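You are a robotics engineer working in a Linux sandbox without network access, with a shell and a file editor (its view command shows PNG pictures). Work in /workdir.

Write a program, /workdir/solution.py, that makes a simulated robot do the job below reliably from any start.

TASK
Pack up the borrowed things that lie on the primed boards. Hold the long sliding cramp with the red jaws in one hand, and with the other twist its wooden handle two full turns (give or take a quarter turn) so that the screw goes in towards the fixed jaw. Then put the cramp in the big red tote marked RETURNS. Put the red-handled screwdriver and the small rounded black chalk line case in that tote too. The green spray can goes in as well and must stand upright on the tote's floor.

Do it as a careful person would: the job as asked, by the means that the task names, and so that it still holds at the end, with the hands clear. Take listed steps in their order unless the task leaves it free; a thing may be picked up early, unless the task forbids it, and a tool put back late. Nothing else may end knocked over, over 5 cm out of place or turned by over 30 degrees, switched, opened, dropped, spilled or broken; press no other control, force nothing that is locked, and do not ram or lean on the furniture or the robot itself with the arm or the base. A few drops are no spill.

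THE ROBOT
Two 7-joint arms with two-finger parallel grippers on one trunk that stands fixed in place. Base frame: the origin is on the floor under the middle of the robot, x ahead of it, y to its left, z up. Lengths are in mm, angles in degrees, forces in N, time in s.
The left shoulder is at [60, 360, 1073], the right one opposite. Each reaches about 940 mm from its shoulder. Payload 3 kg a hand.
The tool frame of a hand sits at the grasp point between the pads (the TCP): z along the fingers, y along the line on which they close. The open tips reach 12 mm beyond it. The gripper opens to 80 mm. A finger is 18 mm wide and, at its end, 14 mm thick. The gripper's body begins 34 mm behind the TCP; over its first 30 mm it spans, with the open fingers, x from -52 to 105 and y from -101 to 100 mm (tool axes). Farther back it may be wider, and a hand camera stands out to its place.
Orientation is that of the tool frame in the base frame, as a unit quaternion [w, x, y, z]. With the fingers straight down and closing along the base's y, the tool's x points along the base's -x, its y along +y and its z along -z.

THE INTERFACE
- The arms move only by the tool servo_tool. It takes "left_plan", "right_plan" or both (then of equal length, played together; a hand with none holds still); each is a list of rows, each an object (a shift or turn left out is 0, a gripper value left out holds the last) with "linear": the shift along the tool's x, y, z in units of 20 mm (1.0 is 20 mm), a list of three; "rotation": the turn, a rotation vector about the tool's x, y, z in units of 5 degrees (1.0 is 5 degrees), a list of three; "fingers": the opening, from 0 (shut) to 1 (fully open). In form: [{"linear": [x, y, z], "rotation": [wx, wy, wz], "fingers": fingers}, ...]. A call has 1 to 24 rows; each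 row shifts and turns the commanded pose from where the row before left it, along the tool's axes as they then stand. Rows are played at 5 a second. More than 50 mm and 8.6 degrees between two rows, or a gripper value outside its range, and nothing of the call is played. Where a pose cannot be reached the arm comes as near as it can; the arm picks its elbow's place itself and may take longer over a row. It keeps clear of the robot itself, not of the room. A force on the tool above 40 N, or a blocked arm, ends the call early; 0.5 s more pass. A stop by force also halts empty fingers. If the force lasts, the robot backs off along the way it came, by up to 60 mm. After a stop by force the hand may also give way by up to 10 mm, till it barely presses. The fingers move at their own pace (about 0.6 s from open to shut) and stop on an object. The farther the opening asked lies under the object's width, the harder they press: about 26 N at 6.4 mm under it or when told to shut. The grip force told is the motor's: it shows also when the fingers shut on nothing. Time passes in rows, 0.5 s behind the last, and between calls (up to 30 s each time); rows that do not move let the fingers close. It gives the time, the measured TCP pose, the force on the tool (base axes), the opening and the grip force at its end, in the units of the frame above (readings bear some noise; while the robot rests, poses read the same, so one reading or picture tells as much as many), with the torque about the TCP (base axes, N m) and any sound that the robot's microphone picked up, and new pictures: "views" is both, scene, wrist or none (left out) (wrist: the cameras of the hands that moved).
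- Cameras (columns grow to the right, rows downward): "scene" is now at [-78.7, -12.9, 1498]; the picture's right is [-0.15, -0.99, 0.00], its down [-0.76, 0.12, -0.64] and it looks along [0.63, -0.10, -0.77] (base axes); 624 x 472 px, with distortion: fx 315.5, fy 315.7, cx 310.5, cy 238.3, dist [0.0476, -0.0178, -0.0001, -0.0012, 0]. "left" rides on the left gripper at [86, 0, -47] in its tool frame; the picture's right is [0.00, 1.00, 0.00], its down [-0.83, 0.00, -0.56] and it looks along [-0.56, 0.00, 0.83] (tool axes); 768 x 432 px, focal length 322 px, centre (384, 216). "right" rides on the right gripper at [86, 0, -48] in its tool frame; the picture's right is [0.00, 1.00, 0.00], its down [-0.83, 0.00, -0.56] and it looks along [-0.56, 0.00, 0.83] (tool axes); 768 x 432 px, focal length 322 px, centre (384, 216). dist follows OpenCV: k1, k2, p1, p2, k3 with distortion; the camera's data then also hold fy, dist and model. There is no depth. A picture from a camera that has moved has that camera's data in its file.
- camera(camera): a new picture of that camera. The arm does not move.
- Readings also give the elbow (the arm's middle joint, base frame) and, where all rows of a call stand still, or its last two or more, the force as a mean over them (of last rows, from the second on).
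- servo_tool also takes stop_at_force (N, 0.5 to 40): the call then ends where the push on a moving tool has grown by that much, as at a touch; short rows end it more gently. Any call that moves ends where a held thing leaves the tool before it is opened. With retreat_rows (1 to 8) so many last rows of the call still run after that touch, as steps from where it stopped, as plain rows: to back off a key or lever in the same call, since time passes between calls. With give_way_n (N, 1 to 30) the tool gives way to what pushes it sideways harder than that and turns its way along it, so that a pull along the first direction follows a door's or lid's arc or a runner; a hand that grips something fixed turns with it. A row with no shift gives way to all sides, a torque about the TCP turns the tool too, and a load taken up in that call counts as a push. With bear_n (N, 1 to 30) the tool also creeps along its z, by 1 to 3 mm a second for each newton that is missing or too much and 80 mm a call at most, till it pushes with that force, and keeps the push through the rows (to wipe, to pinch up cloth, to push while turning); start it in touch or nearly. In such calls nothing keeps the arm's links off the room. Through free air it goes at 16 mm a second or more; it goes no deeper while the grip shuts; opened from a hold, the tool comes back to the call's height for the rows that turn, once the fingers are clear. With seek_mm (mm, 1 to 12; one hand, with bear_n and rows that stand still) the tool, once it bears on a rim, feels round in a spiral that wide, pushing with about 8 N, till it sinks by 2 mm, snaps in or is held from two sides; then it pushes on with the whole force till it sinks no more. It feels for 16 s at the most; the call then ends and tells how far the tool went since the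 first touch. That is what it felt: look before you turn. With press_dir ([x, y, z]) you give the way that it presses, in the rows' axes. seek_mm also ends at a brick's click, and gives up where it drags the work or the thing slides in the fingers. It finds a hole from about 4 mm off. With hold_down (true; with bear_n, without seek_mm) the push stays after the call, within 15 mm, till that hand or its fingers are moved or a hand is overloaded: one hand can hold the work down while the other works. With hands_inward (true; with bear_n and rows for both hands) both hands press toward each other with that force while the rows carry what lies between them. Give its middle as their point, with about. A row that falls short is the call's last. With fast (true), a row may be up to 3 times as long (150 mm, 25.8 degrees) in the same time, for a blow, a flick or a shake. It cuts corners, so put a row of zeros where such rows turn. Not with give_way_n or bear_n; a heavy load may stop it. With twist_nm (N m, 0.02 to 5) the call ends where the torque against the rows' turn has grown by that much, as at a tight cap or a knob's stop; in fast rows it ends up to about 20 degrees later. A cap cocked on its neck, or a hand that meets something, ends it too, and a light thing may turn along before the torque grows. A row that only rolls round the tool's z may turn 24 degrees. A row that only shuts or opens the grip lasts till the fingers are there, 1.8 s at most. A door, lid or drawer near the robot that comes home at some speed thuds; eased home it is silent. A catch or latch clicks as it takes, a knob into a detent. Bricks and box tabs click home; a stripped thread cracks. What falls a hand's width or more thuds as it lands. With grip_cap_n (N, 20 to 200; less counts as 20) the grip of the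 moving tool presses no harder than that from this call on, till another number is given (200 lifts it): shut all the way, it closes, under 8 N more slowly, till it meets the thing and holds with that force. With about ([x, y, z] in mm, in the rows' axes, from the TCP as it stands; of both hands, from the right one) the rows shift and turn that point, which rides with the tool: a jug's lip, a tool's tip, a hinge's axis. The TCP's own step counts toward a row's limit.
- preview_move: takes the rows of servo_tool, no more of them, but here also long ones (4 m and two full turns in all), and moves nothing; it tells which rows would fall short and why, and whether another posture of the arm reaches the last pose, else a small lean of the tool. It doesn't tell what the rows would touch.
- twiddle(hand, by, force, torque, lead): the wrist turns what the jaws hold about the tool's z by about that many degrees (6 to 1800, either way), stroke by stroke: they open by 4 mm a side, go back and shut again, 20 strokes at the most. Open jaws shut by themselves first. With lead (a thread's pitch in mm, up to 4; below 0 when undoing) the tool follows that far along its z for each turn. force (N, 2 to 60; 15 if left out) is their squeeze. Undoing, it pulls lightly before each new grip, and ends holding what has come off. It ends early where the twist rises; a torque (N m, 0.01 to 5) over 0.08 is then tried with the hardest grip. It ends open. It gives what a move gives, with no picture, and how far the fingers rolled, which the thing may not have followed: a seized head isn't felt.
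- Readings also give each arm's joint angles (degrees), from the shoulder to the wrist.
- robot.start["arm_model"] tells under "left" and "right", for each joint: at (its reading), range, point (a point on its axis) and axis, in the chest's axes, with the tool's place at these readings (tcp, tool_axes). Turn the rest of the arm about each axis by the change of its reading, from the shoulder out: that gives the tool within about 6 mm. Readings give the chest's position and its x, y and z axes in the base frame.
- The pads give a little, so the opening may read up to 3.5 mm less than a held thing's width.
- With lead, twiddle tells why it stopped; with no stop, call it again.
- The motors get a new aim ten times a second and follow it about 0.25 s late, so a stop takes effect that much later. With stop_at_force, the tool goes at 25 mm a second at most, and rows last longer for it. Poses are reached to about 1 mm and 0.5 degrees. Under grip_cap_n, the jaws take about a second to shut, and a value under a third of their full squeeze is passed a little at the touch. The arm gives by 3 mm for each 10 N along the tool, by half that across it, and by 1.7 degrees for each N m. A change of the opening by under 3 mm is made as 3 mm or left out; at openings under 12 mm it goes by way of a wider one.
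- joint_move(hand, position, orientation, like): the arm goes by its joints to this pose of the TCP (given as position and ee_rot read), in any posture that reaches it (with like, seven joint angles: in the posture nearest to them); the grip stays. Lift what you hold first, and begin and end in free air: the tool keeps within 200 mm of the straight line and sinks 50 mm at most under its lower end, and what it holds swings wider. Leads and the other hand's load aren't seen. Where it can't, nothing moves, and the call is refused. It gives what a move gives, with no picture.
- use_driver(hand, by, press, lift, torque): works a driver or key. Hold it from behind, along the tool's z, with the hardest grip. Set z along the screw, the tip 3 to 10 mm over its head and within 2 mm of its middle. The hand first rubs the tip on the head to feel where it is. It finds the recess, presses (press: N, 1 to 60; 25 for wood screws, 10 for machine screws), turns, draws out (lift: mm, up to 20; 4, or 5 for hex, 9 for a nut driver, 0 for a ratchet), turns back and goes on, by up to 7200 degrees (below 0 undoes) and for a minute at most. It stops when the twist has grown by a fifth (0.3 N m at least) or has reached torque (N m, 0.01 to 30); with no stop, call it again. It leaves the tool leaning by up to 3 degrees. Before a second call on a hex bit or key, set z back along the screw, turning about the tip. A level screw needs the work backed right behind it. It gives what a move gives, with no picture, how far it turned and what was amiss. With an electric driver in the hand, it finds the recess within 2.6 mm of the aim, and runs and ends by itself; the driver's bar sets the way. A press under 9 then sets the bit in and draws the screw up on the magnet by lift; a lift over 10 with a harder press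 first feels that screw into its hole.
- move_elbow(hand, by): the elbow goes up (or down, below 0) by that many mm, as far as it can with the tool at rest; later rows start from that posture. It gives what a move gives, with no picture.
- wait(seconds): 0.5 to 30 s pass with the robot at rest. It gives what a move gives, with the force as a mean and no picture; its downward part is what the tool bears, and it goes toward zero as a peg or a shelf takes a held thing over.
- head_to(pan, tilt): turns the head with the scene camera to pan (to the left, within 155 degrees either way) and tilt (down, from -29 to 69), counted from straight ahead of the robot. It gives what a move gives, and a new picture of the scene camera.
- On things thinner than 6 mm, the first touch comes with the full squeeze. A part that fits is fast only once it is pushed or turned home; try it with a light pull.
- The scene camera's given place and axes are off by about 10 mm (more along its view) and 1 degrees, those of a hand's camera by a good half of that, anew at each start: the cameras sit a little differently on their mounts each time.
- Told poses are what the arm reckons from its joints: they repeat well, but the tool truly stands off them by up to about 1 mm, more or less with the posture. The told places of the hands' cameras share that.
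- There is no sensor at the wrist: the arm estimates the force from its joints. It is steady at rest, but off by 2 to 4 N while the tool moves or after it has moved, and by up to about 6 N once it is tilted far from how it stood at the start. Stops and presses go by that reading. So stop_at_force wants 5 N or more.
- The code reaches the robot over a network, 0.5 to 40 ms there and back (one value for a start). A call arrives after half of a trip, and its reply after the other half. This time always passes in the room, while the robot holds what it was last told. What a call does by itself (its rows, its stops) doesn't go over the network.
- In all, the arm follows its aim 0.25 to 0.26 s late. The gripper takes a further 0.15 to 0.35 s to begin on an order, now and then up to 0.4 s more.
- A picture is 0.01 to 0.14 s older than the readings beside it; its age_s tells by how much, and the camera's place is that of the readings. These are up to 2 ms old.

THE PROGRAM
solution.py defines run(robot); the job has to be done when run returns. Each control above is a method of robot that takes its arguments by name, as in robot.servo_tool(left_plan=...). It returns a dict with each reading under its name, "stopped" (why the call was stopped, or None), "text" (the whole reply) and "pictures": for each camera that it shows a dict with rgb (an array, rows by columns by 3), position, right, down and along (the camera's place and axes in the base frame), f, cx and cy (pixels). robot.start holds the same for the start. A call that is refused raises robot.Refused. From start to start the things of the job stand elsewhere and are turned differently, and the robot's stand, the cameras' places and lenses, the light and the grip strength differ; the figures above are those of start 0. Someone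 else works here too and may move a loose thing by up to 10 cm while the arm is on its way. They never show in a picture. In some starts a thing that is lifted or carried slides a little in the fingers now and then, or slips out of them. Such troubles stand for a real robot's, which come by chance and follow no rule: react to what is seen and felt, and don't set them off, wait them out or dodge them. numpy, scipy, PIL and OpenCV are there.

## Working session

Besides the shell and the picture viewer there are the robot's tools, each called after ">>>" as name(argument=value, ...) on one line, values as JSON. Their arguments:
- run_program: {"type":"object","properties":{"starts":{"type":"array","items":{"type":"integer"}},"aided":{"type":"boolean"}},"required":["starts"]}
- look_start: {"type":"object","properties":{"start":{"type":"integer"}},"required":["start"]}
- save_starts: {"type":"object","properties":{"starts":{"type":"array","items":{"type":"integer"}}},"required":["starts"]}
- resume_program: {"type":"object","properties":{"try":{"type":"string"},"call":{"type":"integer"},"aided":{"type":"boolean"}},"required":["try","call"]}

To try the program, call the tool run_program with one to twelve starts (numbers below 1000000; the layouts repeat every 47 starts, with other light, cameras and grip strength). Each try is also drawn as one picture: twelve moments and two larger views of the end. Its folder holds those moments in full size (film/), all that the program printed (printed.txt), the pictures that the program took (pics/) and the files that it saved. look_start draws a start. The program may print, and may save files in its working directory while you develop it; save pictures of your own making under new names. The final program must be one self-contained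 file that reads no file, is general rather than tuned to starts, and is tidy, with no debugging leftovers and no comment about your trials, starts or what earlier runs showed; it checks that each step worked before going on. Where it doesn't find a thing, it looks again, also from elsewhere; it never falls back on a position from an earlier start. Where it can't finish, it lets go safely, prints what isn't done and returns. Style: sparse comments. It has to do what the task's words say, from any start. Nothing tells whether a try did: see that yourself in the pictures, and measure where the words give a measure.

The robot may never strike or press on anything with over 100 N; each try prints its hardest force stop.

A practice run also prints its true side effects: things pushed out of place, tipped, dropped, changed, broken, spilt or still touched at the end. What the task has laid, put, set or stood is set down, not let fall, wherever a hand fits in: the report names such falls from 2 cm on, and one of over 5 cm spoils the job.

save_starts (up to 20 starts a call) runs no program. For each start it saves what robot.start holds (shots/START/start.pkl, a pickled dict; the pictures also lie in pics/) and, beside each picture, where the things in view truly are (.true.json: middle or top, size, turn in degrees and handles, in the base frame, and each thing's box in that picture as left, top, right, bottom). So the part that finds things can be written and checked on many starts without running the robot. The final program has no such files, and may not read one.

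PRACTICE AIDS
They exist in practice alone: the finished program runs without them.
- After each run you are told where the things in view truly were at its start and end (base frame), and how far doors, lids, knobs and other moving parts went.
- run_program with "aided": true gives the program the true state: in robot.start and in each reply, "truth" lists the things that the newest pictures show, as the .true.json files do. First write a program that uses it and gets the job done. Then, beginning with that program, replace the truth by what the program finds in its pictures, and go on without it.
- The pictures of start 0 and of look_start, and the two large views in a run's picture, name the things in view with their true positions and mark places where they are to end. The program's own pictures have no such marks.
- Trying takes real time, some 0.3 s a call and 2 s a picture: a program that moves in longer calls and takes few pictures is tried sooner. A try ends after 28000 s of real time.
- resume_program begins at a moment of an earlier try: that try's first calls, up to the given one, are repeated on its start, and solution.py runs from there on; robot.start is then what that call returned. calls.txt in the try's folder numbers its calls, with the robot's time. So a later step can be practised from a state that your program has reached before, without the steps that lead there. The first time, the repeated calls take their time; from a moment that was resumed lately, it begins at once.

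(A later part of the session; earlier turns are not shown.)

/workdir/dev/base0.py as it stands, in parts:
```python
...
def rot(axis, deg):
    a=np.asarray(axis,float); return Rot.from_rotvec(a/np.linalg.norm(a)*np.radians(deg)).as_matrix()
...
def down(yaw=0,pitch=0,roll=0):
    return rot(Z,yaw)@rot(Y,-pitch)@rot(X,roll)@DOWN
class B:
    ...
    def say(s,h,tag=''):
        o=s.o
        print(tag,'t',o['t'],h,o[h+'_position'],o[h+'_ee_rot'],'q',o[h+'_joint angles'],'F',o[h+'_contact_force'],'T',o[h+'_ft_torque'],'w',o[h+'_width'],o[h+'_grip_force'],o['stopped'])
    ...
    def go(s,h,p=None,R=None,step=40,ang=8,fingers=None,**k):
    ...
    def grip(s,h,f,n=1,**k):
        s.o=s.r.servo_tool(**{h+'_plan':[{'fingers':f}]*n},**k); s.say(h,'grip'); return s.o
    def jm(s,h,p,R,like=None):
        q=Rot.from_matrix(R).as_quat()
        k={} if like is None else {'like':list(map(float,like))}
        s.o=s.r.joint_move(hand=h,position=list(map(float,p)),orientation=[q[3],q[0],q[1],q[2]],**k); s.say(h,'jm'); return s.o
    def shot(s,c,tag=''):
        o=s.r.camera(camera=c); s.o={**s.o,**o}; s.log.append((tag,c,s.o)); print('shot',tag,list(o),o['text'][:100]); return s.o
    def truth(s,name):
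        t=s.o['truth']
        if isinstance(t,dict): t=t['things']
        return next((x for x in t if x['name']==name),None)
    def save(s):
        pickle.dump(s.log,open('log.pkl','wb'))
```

View /workdir/pics/a.png

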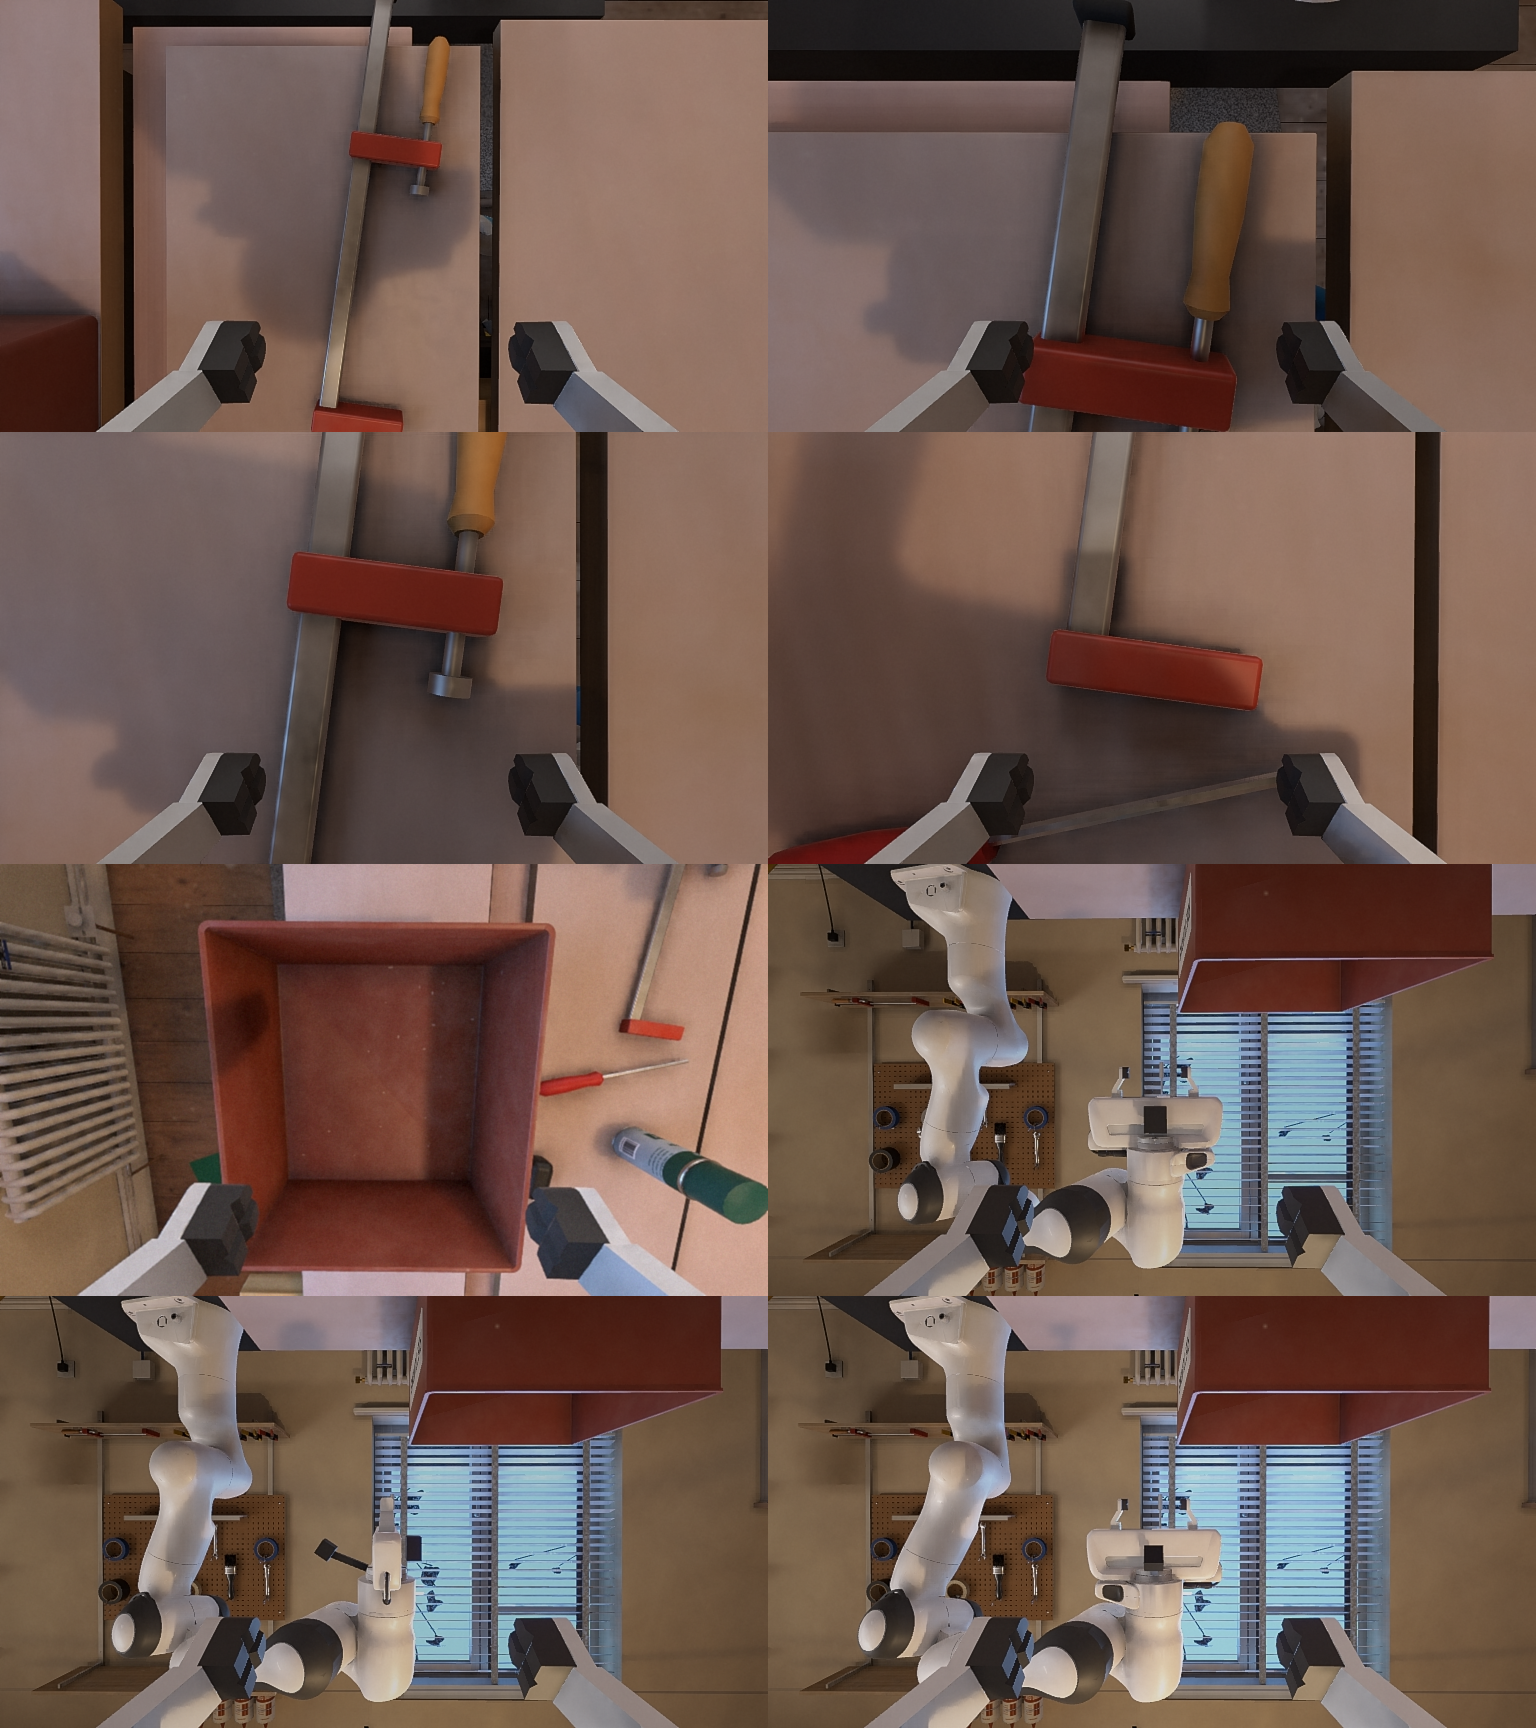

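```bash
cd /workdir; cat > dev/rect.py <<'E'
import numpy as np, cv2, pickle
def proj(pic,P):
    d=np.asarray(P,float)-pic['position']
    x=d@pic['right']; y=d@pic['down']; z=d@pic['along']
    x=x/z;y=y/z
    if 'dist' in pic:
        k1,k2,p1,p2,k3=pic['dist']; r=x*x+y*y; g=1+k1*r+k2*r*r+k3*r**3
        x,y=x*g+2*p1*x*y+p2*(r+2*x*x), y*g+p1*(r+2*y*y)+2*p2*x*y
    return np.stack([pic['f']*x+pic['cx'],pic.get('fy',pic['f'])*y+pic['cy']],-1)
def rect(pic,O,U,V,ur,vr,sc,grid=10):
    us=np.arange(ur[0],ur[1],1/sc); vs=np.arange(vr[0],vr[1],1/sc)
    P=O+us[None,:,None]*U+vs[:,None,None]*V
    m=proj(pic,P).astype(np.float32)
    im=cv2.remap(np.ascontiguousarray(pic['rgb']),m[...,0],m[...,1],cv2.INTER_CUBIC)
    im=np.clip(im*1.3,0,255).astype(np.uint8)
    o=im.copy()
    if grid:
      for u in range(int(np.ceil(ur[0]/grid))*grid,int(ur[1]),grid):
        x=int((u-ur[0])*sc); cv2.line(o,(x,0),(x,len(vs)),(0,255,255),1)
        if u%(2*grid)==0: cv2.putText(im,str(u),(x+1,12),0,0.4,(255,255,0)); cv2.putText(o,str(u),(x+1,12),0,0.4,(255,255,0))
      for v in range(int(np.ceil(vr[0]/grid))*grid,int(vr[1]),grid):
        y=int((v-vr[0])*sc); cv2.line(o,(0,y),(len(us),y),(0,255,255),1)
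        if v%(2*grid)==0: cv2.putText(im,str(v),(0,y-1),0,0.4,(255,255,0)); cv2.putText(o,str(v),(0,y-1),0,0.4,(255,255,0))
    return cv2.addWeighted(im,0.7,o,0.3,0)
E
python3 - <<'E'
import sys; sys.path.insert(0,'dev')
from rect import *
L=pickle.load(open('runs/005_start0/log.pkl','rb'))
a=np.radians(172.4); U=np.array([np.cos(a),np.sin(a),0]); V=np.array([-np.sin(a),np.cos(a),0])
O=np.array([400,233,823.])
r=[rect(L[1][2]['pictures']['left'],O,U,V,(20,230),(-55,55),5),
rect(L[2][2]['pictures']['left'],O,U,V,(-40,170),(-55,55),5),
rect(L[3][2]['pictures']['left'],O+[0,0,10],U,V,(-230,-20),(-55,55),5)]
cv2.imwrite('pics/a.png',np.vstack(r)[...,::-1])
P=[x for x in L if x[0].startswith('hand')]
r=[rect(p[2]['pictures']['left'],np.array([450,-150,1150.]),np.array([1,0,0.]),np.array([0,0,-1.]),(-160,140),(-330,40),2,20) for p in P[1:]]
cv2.imwrite('pics/b.png',np.hstack(r)[...,::-1])
for s in range(47):
    d=pickle.load(open(f'shots/{s}/start.pkl','rb'))
    from scipy.spatial.transform import Rotation as Rot
    o=[]
    for h in ['left','right']:
        q=d[h+'_ee_rot'];R=Rot.from_quat(q[1:]+q[:1]).as_matrix(); p=d['pictures'][h]
        o+=[np.round(R.T@(p['position']-d[h+'_position']),1),np.round(R.T@p['along'],2),p['f'],p['cx'],p['rgb'].shape[:2],'dist' in p]
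    if s<24: print(s,*o, d['pictures']['scene']['f'])
E
```

```text
0 [ 85.6   0.5 -46.9] [-0.56 -0.    0.83] 321.8 384.0 (432, 768) False [ 85.4  -0.9 -47.4] [-0.56 -0.    0.83] 321.8 384.0 (432, 768) False 315.5
1 [ 86.1   0.5 -47. ] [-0.56  0.    0.83] 321.8 384.0 (432, 768) False [ 84.8  -0.4 -47.7] [-0.56  0.    0.83] 321.8 384.0 (432, 768) False 314.0
2 [ 86.1  -0.6 -46.9] [-0.56  0.    0.83] 321.8 384.0 (432, 768) False [ 86.1   0.8 -47.5] [-0.56  0.    0.83] 321.8 384.0 (432, 768) False 262.2
3 [ 86.3   0.4 -46.7] [-0.56  0.    0.83] 321.8 384.0 (432, 768) False [ 84.9   0.  -48. ] [-0.56  0.    0.83] 321.8 384.0 (432, 768) False 299.4
4 [ 85.5   0.4 -46.9] [-0.56 -0.    0.83] 321.8 384.0 (432, 768) False [ 85.8  -0.7 -47.7] [-0.56 -0.    0.83] 321.8 384.0 (432, 768) False 288.3
5 [ 85.3  -0.3 -46.9] [-0.56  0.    0.83] 321.8 384.0 (432, 768) False [ 86.6   0.1 -47.4] [-0.56  0.    0.83] 321.8 384.0 (432, 768) False 314.1
6 [ 85.4   0.4 -46.7] [-0.56 -0.    0.83] 321.8 384.0 (432, 768) False [ 83.5  -1.3 -44.7] [-0.56 -0.    0.83] 321.8 384.0 (432, 768) False 279.9
7 [ 85.9   0.7 -46.7] [-0.56  0.    0.83] 321.8 384.0 (432, 768) False [ 84.5  -0.9 -47.7] [-0.56  0.    0.83] 321.8 384.0 (432, 768) False 247.3
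8 [ 85.3  -0.2 -46.4] [-0.56 -0.    0.83] 321.8 384.0 (432, 768) False [ 86.7  -0.1 -47.6] [-0.56  0.    0.83] 321.8 384.0 (432, 768) False 318.1
9 [ 86.5   0.1 -46.8] [-0.56 -0.    0.83] 321.8 384.0 (432, 768) False [ 84.9   1.  -47.6] [-0.56 -0.    0.83] 321.8 384.0 (432, 768) False 269.8
10 [ 86.4   0.1 -46.5] [-0.56  0.    0.83] 321.8 384.0 (432, 768) False [ 84.7   1.1 -47.8] [-0.56  0.    0.83] 321.8 384.0 (432, 768) False 264.3
11 [ 85.6   0.5 -46.6] [-0.56 -0.    0.83] 321.8 384.0 (432, 768) False [ 85.7  -0.9 -47.7] [-0.56 -0.    0.83] 321.8 384.0 (432, 768) False 265.4
12 [ 85.9  -0.7 -46.6] [-0.56  0.    0.83] 321.8 384.0 (432, 768) False [ 87.    0.9 -47.6] [-0.56  0.    0.83] 321.8 384.0 (432, 768) False 311.5
13 [ 85.6  -0.4 -46.8] [-0.56  0.    0.83] 321.8 384.0 (432, 768) False [ 86.6   0.4 -47.8] [-0.56  0.    0.83] 321.8 384.0 (432, 768) False 272.8
14 [ 85.6  -0.7 -46.7] [-0.56 -0.    0.83] 321.8 384.0 (432, 768) False [ 86.8   0.5 -47.8] [-0.56 -0.    0.83] 321.8 384.0 (432, 768) False 266.0
15 [ 85.3   0.  -46.4] [-0.56 -0.    0.83] 321.8 384.0 (432, 768) False [ 86.8  -0.8 -47.7] [-0.56  0.    0.83] 321.8 384.0 (432, 768) False 312.7
16 [ 86.2   0.6 -46.6] [-0.56 -0.    0.83] 321.8 384.0 (432, 768) False [ 84.4  -0.7 -47.8] [-0.56  0.    0.83] 321.8 384.0 (432, 768) False 266.7
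17 [ 86.2   0.3 -46.6] [-0.56 -0.    0.83] 321.8 384.0 (432, 768) False [ 84.4  -0.2 -47.8] [-0.56 -0.    0.83] 321.8 384.0 (432, 768) False 310.3
18 [ 86.2   0.2 -46.7] [-0.56 -0.    0.83] 321.8 384.0 (432, 768) False [ 85.1   0.3 -47.6] [-0.56  0.    0.83] 321.8 384.0 (432, 768) False 264.5
19 [ 85.9   0.8 -46.9] [-0.56  0.    0.83] 321.8 384.0 (432, 768) False [ 84.7  -0.5 -47.7] [-0.56  0.    0.83] 321.8 384.0 (432, 768) False 269.4
20 [ 85.2   0.2 -46.7] [-0.56  0.    0.83] 321.8 384.0 (432, 768) False [ 86.3  -0.8 -47.6] [-0.56  0.    0.83] 321.8 384.0 (432, 768) False 248.1
21 [ 85.2   0.4 -46.7] [-0.56 -0.    0.83] 321.8 384.0 (432, 768) False [ 86.3  -1.1 -47.7] [-0.56 -0.    0.83] 321.8 384.0 (432, 768) False 285.9
22 [ 85.5   0.4 -46.6] [-0.56  0.    0.83] 321.8 384.0 (432, 768) False [ 85.4  -1.  -47.9] [-0.56  0.    0.83] 321.8 384.0 (432, 768) False 294.9
23 [ 84.9  -0.3 -46.4] [-0.56  0.    0.83] 321.8 384.0 (432, 768) False [ 87.1  -0.5 -48. ] [-0.56  0.    0.83] 321.8 384.0 (432, 768) False 298.8
```

View /workdir/pics/a.png

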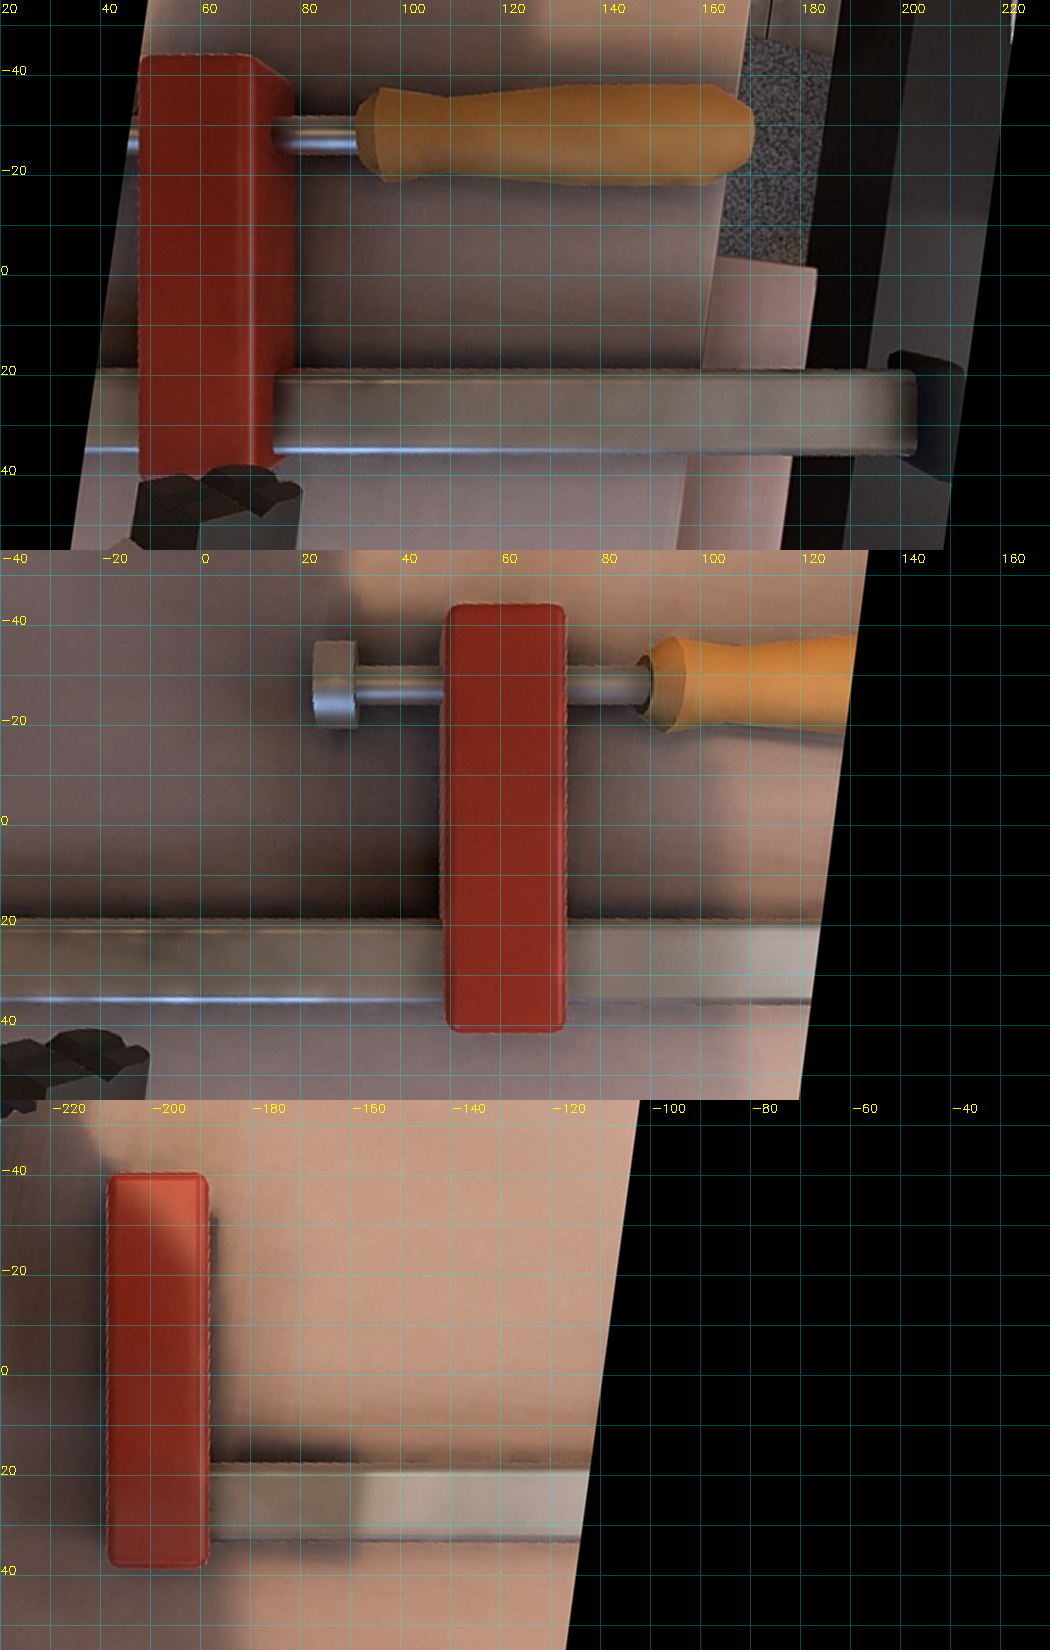

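View /workdir/pics/b.png

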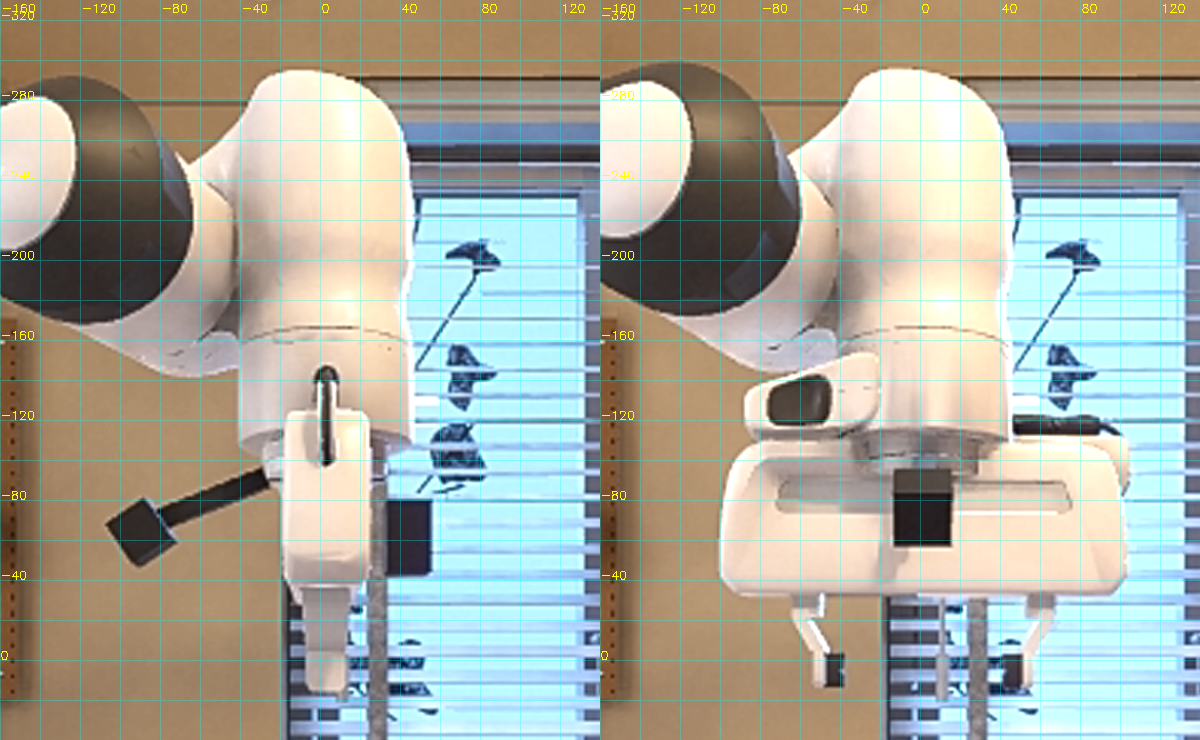

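```bash
cd /workdir/dev && cat > kin.py <<'E'
class Chain:
    def __init__(s, model, chest):
        s.at=np.array(model['at']); s.lo,s.hi=np.array(model['range']).T
        s.point=np.array(model['point'])+chest
        s.axis=np.array(model['axis']); s.axis/=np.linalg.norm(s.axis,axis=1)[:,None]
        s.tcp=np.array(model['tcp'])+chest; s.tool=Rot.from_matrix(np.array(model['tool_axes']).T).as_matrix()
        s.K=np.array([np.cross(np.eye(3),a) for a in s.axis]); s.K2=s.K@s.K
    def fk(s,q):
        th=np.radians(np.atleast_2d(q)-s.at); n=len(th)
        R=np.tile(np.eye(3),(n,1,1)); t=np.zeros((n,3)); P=[];A=[]
        for i in range(7):
            p=R@s.point[i]+t; P.append(p); A.append(R@s.axis[i])
            R=R@(np.eye(3)+np.sin(th[:,i])[:,None,None]*s.K[i]+(1-np.cos(th[:,i]))[:,None,None]*s.K2[i])
            t=p-R@s.point[i]
        return R@s.tcp+t,R@s.tool,np.stack(P,1),np.stack(A,1)
    def ik(s,p,R,q,iters=40,rest=None,pull=0.0):
        q=np.array(np.broadcast_to(q,(len(p),7)),float)
        for it in range(iters):
            tp,tR,P,A=s.fk(q)
            e=np.hstack([(p-tp)/300,Rot.from_matrix(R@tR.transpose(0,2,1)).as_rotvec()])
            J=np.concatenate([np.cross(A,tp[:,None]-P)/300,A],2).transpose(0,2,1)
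            Jp=J.transpose(0,2,1)@np.linalg.inv(J@J.transpose(0,2,1)+1e-3*np.eye(6))
            dq=(Jp@e[...,None])[...,0]
            if rest is not None and it<iters-5:
                mid=(s.lo+s.hi)/2; x=(q-mid)/((s.hi-s.lo)/2)
                z=pull*np.radians(rest-q)*[1,0,1,0,1,0,0]-0.3*x**7
                dq+=z-(Jp@(J@z[...,None]))[...,0]
            dq*=np.minimum(1,0.4/np.abs(dq).max(1,keepdims=True).clip(1e-9))
            q=np.clip(q+np.degrees(dq),s.lo,s.hi)
        tp,tR,_,_=s.fk(q)
        return q,np.linalg.norm(p-tp,axis=1)+5*np.degrees(Rot.from_matrix(R@tR.transpose(0,2,1)).magnitude())
E
cat > t1.py <<'E'
exec(open('base0.py').read()); exec(open('kin.py').read())
d=pickle.load(open('../shots/0/start.pkl','rb'))
C={h:Chain(d['arm_model'][h],np.array(d['chest position'])) for h in ['left','right']}
def sim(h,q,p,R):
    c=C[h]; p0,R0,_,_=c.fk(q); p0=p0[0];R0=R0[0]
    rv=Rot.from_matrix(R0.T@R).as_rotvec()
    for t in np.linspace(0,1,20)[1:]:
        q,e=c.ik((p0+t*(p-p0))[None],(R0@Rot.from_rotvec(rv*t).as_matrix())[None],q,4); q=q[0]
    return q,e
print(sim('right',[16.9,-21.4,9.8,129.1,4.1,72.2,-65.6],np.array([450,-150,1150]),down(0)),[3.6,-22.5,21.5,128.7,8.4,72.6,21.3])
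print(sim('right',[3.6,-22.5,21.5,128.7,8.4,72.6,21.3],np.array([450,-150,1150]),down(-90)),[-11.1,-25.7,33.8,128.4,14.3,74.2,105.7])
print(sim('left',[9.1,-19.8,4.3,120.7,1.5,78.9,13.2],np.array([450,250,1200]),down(-90,56)),[42.5,-40.0,-39.5,140.5,34.1,67.0,-94.5])
print(C['left'].fk([42.5,-40.0,-39.5,140.5,34.1,67.0,-94.5])[:2])
E
python3 t1.py
```

```text
(array([  3. , -22.7,  22.1, 128.8,   8.7,  72.6,  20.8]), array([0.])) [3.6, -22.5, 21.5, 128.7, 8.4, 72.6, 21.3]
(array([-11.7, -25.9,  34.3, 128.5,  14.9,  73.9, 105.6]), array([0.])) [-11.1, -25.7, 33.8, 128.4, 14.3, 74.2, 105.7]
(array([ 41.8, -40. , -39. , 140.8,  34.5,  66.9, -94.4]), array([0.])) [42.5, -40.0, -39.5, 140.5, 34.1, 67.0, -94.5]
(array([[ 450.6,  249.8, 1200.7]]), array([[[ 0. ,  1. , -0. ],
        [ 0.6, -0. , -0.8],
        [-0.8,  0. , -0.6]]]))
```

```bash
cd /workdir/dev && cat > t2.py <<'E'
exec(open('base0.py').read()); exec(open('kin.py').read())
import itertools
d=pickle.load(open('../shots/0/start.pkl','rb'))
C={h:Chain(d['arm_model'][h],np.array(d['chest position'])) for h in ['left','right']}
HAND=np.array([[0,y,z,30] for y in (-78,-40,0,40,78) for z in (-58,-85)]+[[92,0,-62,24],[60,0,-78,12],[-38,0,-60,24],[0,-65,-130,28]]+[[0,0,z,48] for z in (-130,-170,-210,-250)],float)
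def spheres(c,q):
    p,R,P,A=c.fk(q)
    S=[p[:,None]+HAND[:,:3]@R.transpose(0,2,1)]; r=list(HAND[:,3])
    def seg(a,b,n,rad):
        S.append(a[:,None]+np.linspace(0,1,n)[None,:,None]*(b-a)[:,None]); r.extend([rad]*n)
    seg(P[:,0],P[:,2],5,70); seg(P[:,3]-45*A[:,3],P[:,3]+45*A[:,3],2,65)
    f=P[:,4]-P[:,3]; ax=A[:,4]*np.sign((A[:,4]*f).sum(1))[:,None]
    seg(P[:,4]-300*ax,P[:,4]-200*ax,2,65); seg(P[:,4]-150*ax+50*A[:,5],P[:,4]+75*A[:,5],4,55); seg(P[:,4],P[:,4],1,58)
    return np.concatenate(S,1),np.array(r)
rest={'left':np.array([5,-10,0,120,0,80,5.]),'right':np.array([5,-10,0,120,0,80,5.])}
def solve(h,p,R):
    best=None
    for q7 in (-140,-45,50):
      for q3 in (-40,0,40):
        s=rest[h].copy(); s[6]=q7; s[2]=q3
        q,e=C[h].ik(p,R,s,40,rest[h],0.02)
        m=np.minimum(q-C[h].lo,C[h].hi-q).min(1)-e*10-0.1*np.abs(q-rest[h])[:,[0,2,4]].sum(1)
        if best is None: best=[q,m]
        else: k=m>best[1]; best[0][k]=q[k]; best[1][k]=m[k]
    return best[0]
for flip in (1,-1):
    cand=[(x,y,z,yaw,roll,mid) for x in (380,430) for y in (0,100) for z in (980,) for yaw in range(0,360,20) for roll in (30,50,70,90) for mid in (90,105)]
    Rc=np.array([rot(Z,c[3])@rot(X,-flip*c[4])@(np.eye(3) if flip>0 else rot(X,180)) for c in cand]); P=np.array([c[:3] for c in cand],float)
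    Th=np.array([-X,flip*Y,-flip*Z]).T
    ph=P+Rc@[0,27.5,0]; Rh=Rc@Th
    qh=solve('right',ph,Rh); _,eh=C['right'].ik(ph,Rh,qh,1)
    mh=np.minimum(qh-C['right'].lo,C['right'].hi-qh).min(1)-10*eh
    Sh,r=spheres(C['right'],qh)
    pt=P+Rc@[148,-28,0]
    def tw(a):
        a=np.radians(a); z=np.stack([0*a,np.sin(a),-flip*np.cos(a)],1); x=np.tile(X,(len(a),1))
        return Rc@np.stack([x,np.cross(z,x),z],2)
    mid=np.array([c[5] for c in cand],float)
    q0=solve('left',pt,tw(mid)); mt=np.full(len(cand),99.); gap=mt*9; low=mt*99; far=mt*0
    for sg in (-1,1):
        q=q0
        for a in range(0,61,10):
            q,e=C['left'].ik(pt,tw(mid+sg*a),q,4)
            mt=np.minimum(mt,np.minimum(q-C['left'].lo,C['left'].hi-q).min(1)-10*e)
            S,_=spheres(C['left'],q)
            gap=np.minimum(gap,(np.linalg.norm(S[:,:,None]-Sh[:,None],axis=3)-r[:,None]-r).min((1,2)))
            low=np.minimum(low,(S[...,2]-r).min(1)); far=np.maximum(far,np.where(S[...,2]-r<1020,S[...,0]+r,0).max(1))
    low=np.minimum(low,(Sh[...,2]-r).min(1)); farh=np.where(Sh[...,2]-r<1020,Sh[...,0]+r,0).max(1)
    sc=np.minimum(np.minimum(mh,mt),gap/2)
    print('flip',flip)
    for i in np.argsort(-sc)[:25]: print(cand[i],'mh %.0f mt %.0f gap %.0f low %.0f far %.0f %.0f'%(mh[i],mt[i],gap[i],low[i],far[i],farh[i]),qh[i].round(),q0[i].round())
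E
time python3 t2.py
```

```text
flip 1
(430, 0, 980, 100, 30, 105) mh 26 mt 27 gap 59 low 769 far 721 442 [ 22.  -5.  23. 148. -51.  19.  -8.] [  1.  27.  16. 105.  25. 116. -64.]
(430, 0, 980, 100, 30, 90) mh 26 mt 26 gap 56 low 821 far 722 442 [ 22.  -5.  23. 148. -51.  19.  -8.] [ 17.  17.   0. 112.  24. 106. -69.]
(430, 0, 980, 100, 50, 105) mh 28 mt 23 gap 59 low 848 far 715 424 [   9.   -4.   38.  146. -101.   27.   40.] [ 17.  13.   1. 116.  23. 102. -68.]
(380, 0, 980, 80, 30, 90) mh 27 mt 23 gap 56 low 821 far 724 392 [ 37.  -7.  19. 147. -46.  36.  13.] [  4.  24.  22. 104.   9. 111. -72.]
(380, 0, 980, 80, 50, 105) mh 28 mt 22 gap 59 low 848 far 717 374 [ 17.  -5.  44. 146. -73.  46.  40.] [ 21.  17.   4. 109.  12. 108. -77.]
(430, 0, 980, 120, 30, 105) mh 22 mt 25 gap 59 low 769 far 641 453 [ 23.  -6.  17. 152. -44.   5. -37.] [  9.  13.   3. 127.  42. 105. -63.]
(380, 100, 980, 100, 30, 105) mh 38 mt 21 gap 59 low 769 far 671 392 [ 15.   4.  45. 136. -54.  31.   3.] [  5.  17.   2. 120.  18. 116. -77.]
(430, 0, 980, 80, 50, 90) mh 32 mt 21 gap 56 low 880 far 768 424 [ 30.   1.  25. 142. -79.  45.  39.] [  6.  16.  19. 109.   5.  95. -75.]
(380, 0, 980, 100, 30, 105) mh 21 mt 25 gap 59 low 769 far 671 392 [ 24. -11.  27. 153. -47.  19.  -7.] [ 17.  19.   0. 116.  29. 115. -70.]
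(430, 0, 980, 120, 30, 90) mh 22 mt 20 gap 56 low 821 far 642 453 [ 23.  -6.  17. 152. -44.   5. -37.] [ 11.   4.   4. 132.  38.  94. -60.]
(380, 100, 980, 80, 30, 90) mh 45 mt 20 gap 56 low 821 far 724 392 [ 21.   9.  43. 129. -51.  47.  20.] [  6.  17.  10. 112.   3. 111. -84.]
(430, 100, 980, 100, 30, 90) mh 43 mt 20 gap 56 low 821 far 722 442 [  6.  10.  49. 131. -59.  33.   2.] [  7.  14.   0. 116.  16. 108. -76.]
(430, 100, 980, 120, 30, 105) mh 38 mt 19 gap 59 low 769 far 641 453 [ 13.   7.  37. 136. -55.  16. -22.] [  5.  12.  -5. 128.  32. 110. -70.]
(380, 0, 980, 100, 30, 90) mh 21 mt 19 gap 56 low 821 far 672 392 [ 24. -11.  27. 153. -47.  19.  -7.] [ 18.  10.   1. 123.  25. 102. -69.]
(430, 0, 980, 120, 50, 105) mh 26 mt 19 gap 59 low 848 far 635 444 [  17.   -2.   25.  142. -138.   13.   57.] [ 10.  -0.   7. 134.  37.  90. -58.]
(430, 0, 980, 140, 30, 105) mh 21 mt 18 gap 40 low 769 far 540 489 [  24.   -5.   27.  153.   43.    3. -131.] [  8.  -1.   4. 146.  59.  92. -60.]
(430, 0, 980, 80, 50, 105) mh 32 mt 18 gap 59 low 848 far 767 424 [ 30.   1.  25. 142. -79.  45.  39.] [  6.  26.  19.  97.   6. 111. -73.]
(380, 0, 980, 60, 70, 105) mh 41 mt 17 gap 58 low 871 far 726 378 [ 38.  14.  34. 133. -74.  86.  58.] [ 31.  12.  -0. 111.   0.  92. -90.]
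(430, 100, 980, 100, 30, 105) mh 43 mt 17 gap 59 low 769 far 721 442 [  6.  10.  49. 131. -59.  33.   2.] [  4.  24.   2. 109.  18. 120. -76.]
(430, 0, 980, 80, 70, 105) mh 32 mt 17 gap 59 low 871 far 758 423 [ 29.   8.  33. 142. -97.  67.  56.] [  6.  10.  19. 114.   6.  90. -76.]
(430, 0, 980, 60, 70, 90) mh 44 mt 17 gap 46 low 871 far 774 428 [ 37.  17.  30. 130. -79.  83.  55.] [ 23.   9.   5. 114.  -1.  77. -91.]
(380, 0, 980, 100, 50, 105) mh 23 mt 16 gap 59 low 848 far 665 374 [  4. -12.  49. 151. -94.  25.  41.] [ 18.   6.   2. 126.  24.  99. -68.]
(380, 100, 980, 80, 50, 105) mh 45 mt 16 gap 59 low 848 far 717 374 [ 39.  12.  30. 129. -72.  58.  39.] [  7.  12.   9. 116.   4. 107. -84.]
(430, 100, 980, 100, 50, 105) mh 42 mt 16 gap 59 low 848 far 715 424 [ 28.  10.  29. 132. -92.  38.  34.] [  8.   9.   0. 120.  15. 104. -76.]
(430, 100, 980, 80, 50, 105) mh 49 mt 16 gap 59 low 848 far 767 424 [ 38.  14.  26. 125. -75.  56.  37.] [  5.  20.  10. 105.   2. 110. -84.]
flip -1
(430, 0, 980, 120, 50, 105) mh 62 mt 14 gap 27 low 848 far 353 596 [ 36.  37.   6.  83.   6. 110. -79.] [ 33. -24.  29. 160. -55.  57.  38.]
(430, 0, 980, 120, 30, 105) mh 73 mt 13 gap 40 low 769 far 377 584 [ 26.  24.  18. 101.   0.  86. -76.] [ 31. -12.  41. 157. -68.  77.  56.]
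(430, 0, 980, 120, 90, 90) mh 24 mt 12 gap 42 low 845 far 486 695 [ 26.  73.  27.  42.   9. 155. -56.] [ 31. -26.   7. 155.   4.  51. -25.]
(380, 0, 980, 300, 90, 105) mh 19 mt 12 gap 51 low 845 far 678 371 [ -30.  -49.  100.  155. -139.   47.  -63.] [  -4.   33.   60.  103.  -15.   63. -180.]
(380, 0, 980, 300, 70, 105) mh 17 mt 13 gap 23 low 871 far 726 378 [  14.   -8.   41.  156. -147.   41. -102.] [ -15.   51.   73.   98.  -15.   69. -182.]
(430, 0, 980, 120, 90, 105) mh 24 mt 11 gap 59 low 845 far 486 695 [ 26.  73.  27.  42.   9. 155. -56.] [ 15. -31.  29. 159.   1.  45. -19.]
(430, 0, 980, 120, 70, 105) mh 46 mt 10 gap 29 low 871 far 460 690 [ 35.  53.   7.  63.   9. 133. -75.] [  5. -40.  49. 162.  -8.  39.  -5.]
(430, 0, 980, 300, 70, 105) mh 10 mt 11 gap 22 low 871 far 776 428 [  12.   -2.   36.  150. -154.   40. -103.] [ -10.   56.   70.   86.  -18.   75. -184.]
(430, 100, 980, 320, 50, 90) mh 29 mt 10 gap 27 low 869 far 764 442 [ -24.   27.   70.  131. -135.   17. -157.] [ -36.   46.   72.  107.   -4.   62. -186.]
(380, 0, 980, 120, 30, 105) mh 64 mt 9 gap 48 low 769 far 327 534 [ 18.  19.  30. 110.  -0.  82. -72.] [ 34. -16.  47. 159. -58.  79.  55.]
(380, 0, 980, 120, 90, 90) mh 38 mt 9 gap 41 low 845 far 436 645 [ 21.  61.  30.  68.  10. 141. -56.] [ 45. -34.  -2. 161.  -1.  53. -16.]
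(380, 100, 980, 300, 50, 90) mh 36 mt 8 gap 19 low 855 far 734 378 [  15.    4.   40.  138. -113.   23. -141.] [ -35.   58.   83.  110.  -19.   72. -184.]
(380, 0, 980, 300, 50, 90) mh 23 mt 8 gap 56 low 856 far 734 378 [-23. -60.  95. 151. 127.  20.  29.] [ -16.   57.   75.   96.  -15.   71. -183.]
(430, 100, 980, 300, 70, 105) mh 23 mt 11 gap 17 low 871 far 776 428 [  17.   11.   39.  138. -141.   45. -118.] [ -30.   57.   80.  101.  -22.   76. -185.]
(380, 100, 980, 300, 70, 105) mh 29 mt 15 gap 17 low 871 far 726 378 [  15.    8.   46.  143. -135.   48. -118.] [ -34.   51.   82.  112.  -17.   69. -185.]
(380, 0, 980, 120, 70, 90) mh 54 mt 8 gap 17 low 871 far 427 640 [ 32.  45.  14.  79.   9. 125. -72.] [ 25. -40.  30. 164.  -2.  48.  -9.]
(380, 0, 980, 120, 90, 105) mh 38 mt 8 gap 59 low 845 far 436 645 [ 21.  61.  30.  68.  10. 141. -56.] [ 26. -38.  25. 164.   1.  49. -14.]
(380, 0, 980, 120, 50, 105) mh 69 mt 8 gap 33 low 848 far 303 546 [ 37.  30.   7.  94.   8. 104. -77.] [  8. -59.  71. 166.  -1.  45.   3.]
(380, 0, 980, 120, 70, 105) mh 54 mt 7 gap 39 low 871 far 410 640 [ 32.  45.  14.  79.   9. 125. -72.] [ 13. -49.  52. 166.   3.  46.  -8.]
(430, 0, 980, 100, 70, 105) mh 53 mt 7 gap 53 low 871 far 519 719 [ 31.  46.   3.  76.  25. 123. -65.] [ 31. -29.   5. 164. -51.  29.  -1.]
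(430, 0, 980, 100, 50, 105) mh 66 mt 7 gap 53 low 848 far 397 615 [ 32.  33.   4.  90.  18. 103. -67.] [ 14. -32.  29. 166. -80.  27.  33.]
(380, 0, 980, 280, 70, 105) mh 21 mt 7 gap 17 low 870 far 708 373 [  12.   -4.   50.  153. -114.   52. -117.] [  -9.   64.   81.   91.  -28.   84. -186.]
(430, 0, 980, 100, 50, 90) mh 66 mt 7 gap 23 low 880 far 508 615 [ 32.  33.   4.  90.  18. 103. -67.] [ 29. -29.   9. 165. -60.  28.   9.]
(430, 0, 980, 100, 30, 90) mh 69 mt 7 gap 34 low 821 far 399 601 [ 13.  23.  28. 105.   5.  81. -60.] [ 13. -31.  33. 167. -86.  31.  43.]
(430, 0, 980, 100, 30, 105) mh 69 mt 7 gap 59 low 769 far 424 601 [ 13.  23.  28. 105.   5.  81. -60.] [ 15. -27.  42. 167. -96.  48.  60.]
real	0m9.462s
user	0m9.117s
sys	0m0.541s
```

```bash
cd /workdir/dev && cat > e2.py <<'E'
def run(robot):
    b=B(robot)
    c=b.truth('sliding cramp'); P=np.array(c['centre']); Rc=rot(Z,c['yaw']+0.4)
    Th=np.array([-X,Y,-Z]).T; ug=0
    b.go('left',[450,480,1250],down())
    g=P+Rc@[ug,27.5,2.5]
    b.jm('right',g+[0,0,250],Rc@Th,[20,0,30,110,0,80,-140])
    b.go('right',g+[0,0,40],fingers=0.55)
    b.go('right',g,step=10)
    b.o=robot.wait(seconds=0.5); b.say('right','pre')
    b.grip('right',0)
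    b.grip('right',0,3)
    b.go('right',g+[0,0,30],step=10)
    b.o=robot.wait(seconds=1); b.say('right','lifted'); b.shot('right'); print(b.o['truth'])
    for k in range(3):
        b.o=robot.servo_tool(right_plan=[{}]); b.say('right','zero')
    b.go('right',g+[0,0,200])
    Rc=rot(Z,105)@rot(X,-45); P=np.array([420,50,1040.])
    b.go('right',P+Rc@[ug,27.5,2.5],Rc@Th)
    b.o=robot.wait(seconds=1); b.say('right','posed'); b.shot('right'); b.shot('scene'); print(b.o['truth'])
    def tw(a):
        a=np.radians(a); z=np.array([0,np.sin(a),-np.cos(a)]); return Rc@np.array([X,np.cross(z,X),z]).T
    pt=P+Rc@[148,-28,0]
    b.jm('left',pt-tw(45)@[0,0,80],tw(45),[10,10,0,120,20,100,-70])
    b.shot('left'); b.shot('scene'); print(b.o['truth'])
    b.save()
E
cat base0.py e2.py > ../solution.py; cat > brief.py <<'E'
E
```

```text
(no output)
```

>>> run_program(starts=[0], aided=true)

```text
start 0: the program ran to its end; ended at 24 s after 21 calls; force stops 0; side effects: sliding cramp1 is still touched; sliding cramp1 screw is still touched; sliding cramp1 jaw is still touched; picture: runs/006_start0/film.png
truly, at the start (base frame, mm): sliding cramp middle [400.0, 233.0, 823.0], turned 172.0 degrees; sliding cramp handle middle [275.0, 278.0, 823.0], turned to 0.0 degrees (shut 0.0, open 2880.0); returns tote middle [680.0, -210.0, 912.0], turned -90.0 degrees; screwdriver middle [665.0, 155.0, 825.0], turned 102.0 degrees; black chalk line middle [839.0, 47.0, 834.0], turned 171.0 degrees; primer spray can middle [786.0, 210.0, 902.0], turned -129.0 degrees; tote top [680.0, -210.0, 816.0], turned -90.0 degrees
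truly, at the end (base frame, mm): sliding cramp middle [422.0, 51.0, 1041.0], turned 131.0 degrees; sliding cramp handle middle [363.0, 146.0, 1113.0], turned to 0.0 degrees (shut 0.0, open 2880.0); returns tote middle [676.0, -249.0, 912.0], turned -82.0 degrees; screwdriver middle [670.0, 156.0, 824.0], turned 102.0 degrees; black chalk line middle [839.0, 47.0, 834.0], turned 171.0 degrees; primer spray can middle [786.0, 210.0, 902.0], turned -129.0 degrees; sliding cramp jaw middle [386.0, 93.0, 1065.0], slid to 0.3 (shut 0.0, open 205.0); sliding cramp pad middle [413.0, 88.0, 1079.0], slid to 0.0 (shut 0.0, open 16.0)
truly, parts that move: sliding cramp handle turns from 0 (shut) to 2880 (open) degrees: 0 at the start, 0 to 0 on the way, 0 at the end; sliding cramp jaw slides from 0 (shut) to 205 (open) mm: 0 at the start, 0 to 0.3 on the way, 0.3 at the end; sliding cramp pad slides from 0 (shut) to 16 (open) mm: 0 at the start, 0 to 0 on the way, 0 at the end
s', 'axis': [0.6, -0.69, -0.4], 'pivot': [387.0, 119.0, 1097.0], 'now': 0.0, 'shut_open': [0.0, 2880.0]}, {'name': 'returns tote', 'centre': [676.0, -249.0, 912.0], 'size': [320.0, 360.0, 200.0], 'yaw': -82.0, 'tilt': 0, 'foot_top_z': [812.0, 1012.0]}, {'name': 'screwdriver', 'centre': [670.0, 156.0, 824.0], 'size': [234.0, 26.0, 26.0], 'yaw': 102.0, 'tilt': 23, 'foot_top_z': [807.0, 841.0]}, {'name': 'black chalk line', 'centre': [839.0, 47.0, 834.0], 'size': [70.0, 40.0, 45.0], 'yaw': 171.0, 'tilt': 0, 'foot_top_z': [812.0, 857.0]}, {'name': 'primer spray can', 'centre': [786.0, 210.0, 902.0], 'size': [56.0, 56.0, 180.0], 'yaw': -129.0, 'tilt': 0, 'foot_top_z': [812.0, 992.0]}, {'name': 'sliding cramp jaw', 'centre': [386.0, 93.0, 1065.0], 'moves': 'slides', 'axis': [0.6, -0.69, -0.4], 'now': 0.3, 'shut_open':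 [0.0, 205.0]}, {'name': 'sliding cramp pad', 'centre': [413.0, 89.0, 1079.0], 'moves': 'slides', 'axis': [0.6, -0.69, -0.4], 'now': 0.0, 'shut_open': [0.0, 16.0]}]
jm t 24.3 left [401.1, 198.1, 1139.7] [-0.002, 0.61, 0.792, 0.002] q [25.3, -32.7, 0.2, 140.2, -0.2, 72.7, -49.7] F [0.4, -0.1, 2.3] T [0.07, -0.02, -0.05] w 79.8 0.1 None
shot  ['stopped', 'text', 'taken', 'truth', 'pictures'] taken
shot  ['stopped', 'text', 'taken', 'truth', 'pictures'] taken
[{'name': 'sliding cramp', 'centre': [422.0, 51.0, 1041.0], 'size': [421.0, 85.0, 22.0], 'yaw': 131.0, 'tilt': 54, 'foot_top_z': [920.0, 1162.0]}, {'name': 'sliding cramp handle', 'centre': [363.0, 146.0, 1113.0], 'moves': 'turns', 'axis': [0.6, -0.69, -0.4], 'pivot': [387.0, 119.0, 1097.0], 'now': 0.0, 'shut_open': [0.0, 2880.0]}, {'name': 'returns tote', 'centre': [676.0, -249.0, 912.0], 'size': [320.0, 360.0, 200.0], 'yaw': -82.0, 'tilt': 0, 'foot_top_z': [812.0, 1012.0]}, {'name': 'screwdriver', 'centre': [670.0, 156.0, 824.0], 'size': [234.0, 26.0, 26.0], 'yaw': 102.0, 'tilt': 23, 'foot_top_z': [807.0, 841.0]}, {'name': 'black chalk line', 'centre': [839.0, 47.0, 834.0], 'size': [70.0, 40.0, 45.0], 'yaw': 171.0, 'tilt': 0, 'foot_top_z': [812.0, 857.0]}, {'name': 'primer spray can', 'centre': [786.0, 210.0, 902.0], 'size': [56.0, 56.0, 180.0], 'yaw': -129.0, 'tilt': 0, 'foot_top_z': [812.0, 992.0]}, {'name': 'sliding cramp jaw', 'centre': [386.0, 93.0, 1065.0], 'moves': 'slides', 'axis': [0.6, -0.69, -0.4], 'now': 0.3, 'shut_open': [0.0, 205.0]}, {'name': 'sliding cramp pad', 'centre': [413.0, 88.0, 1079.0], 'moves': 'slides', 'axis': [0.6, -0.69, -0.4], 'now': 0.0, 'shut_open': [0.0, 16.0]}]
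```

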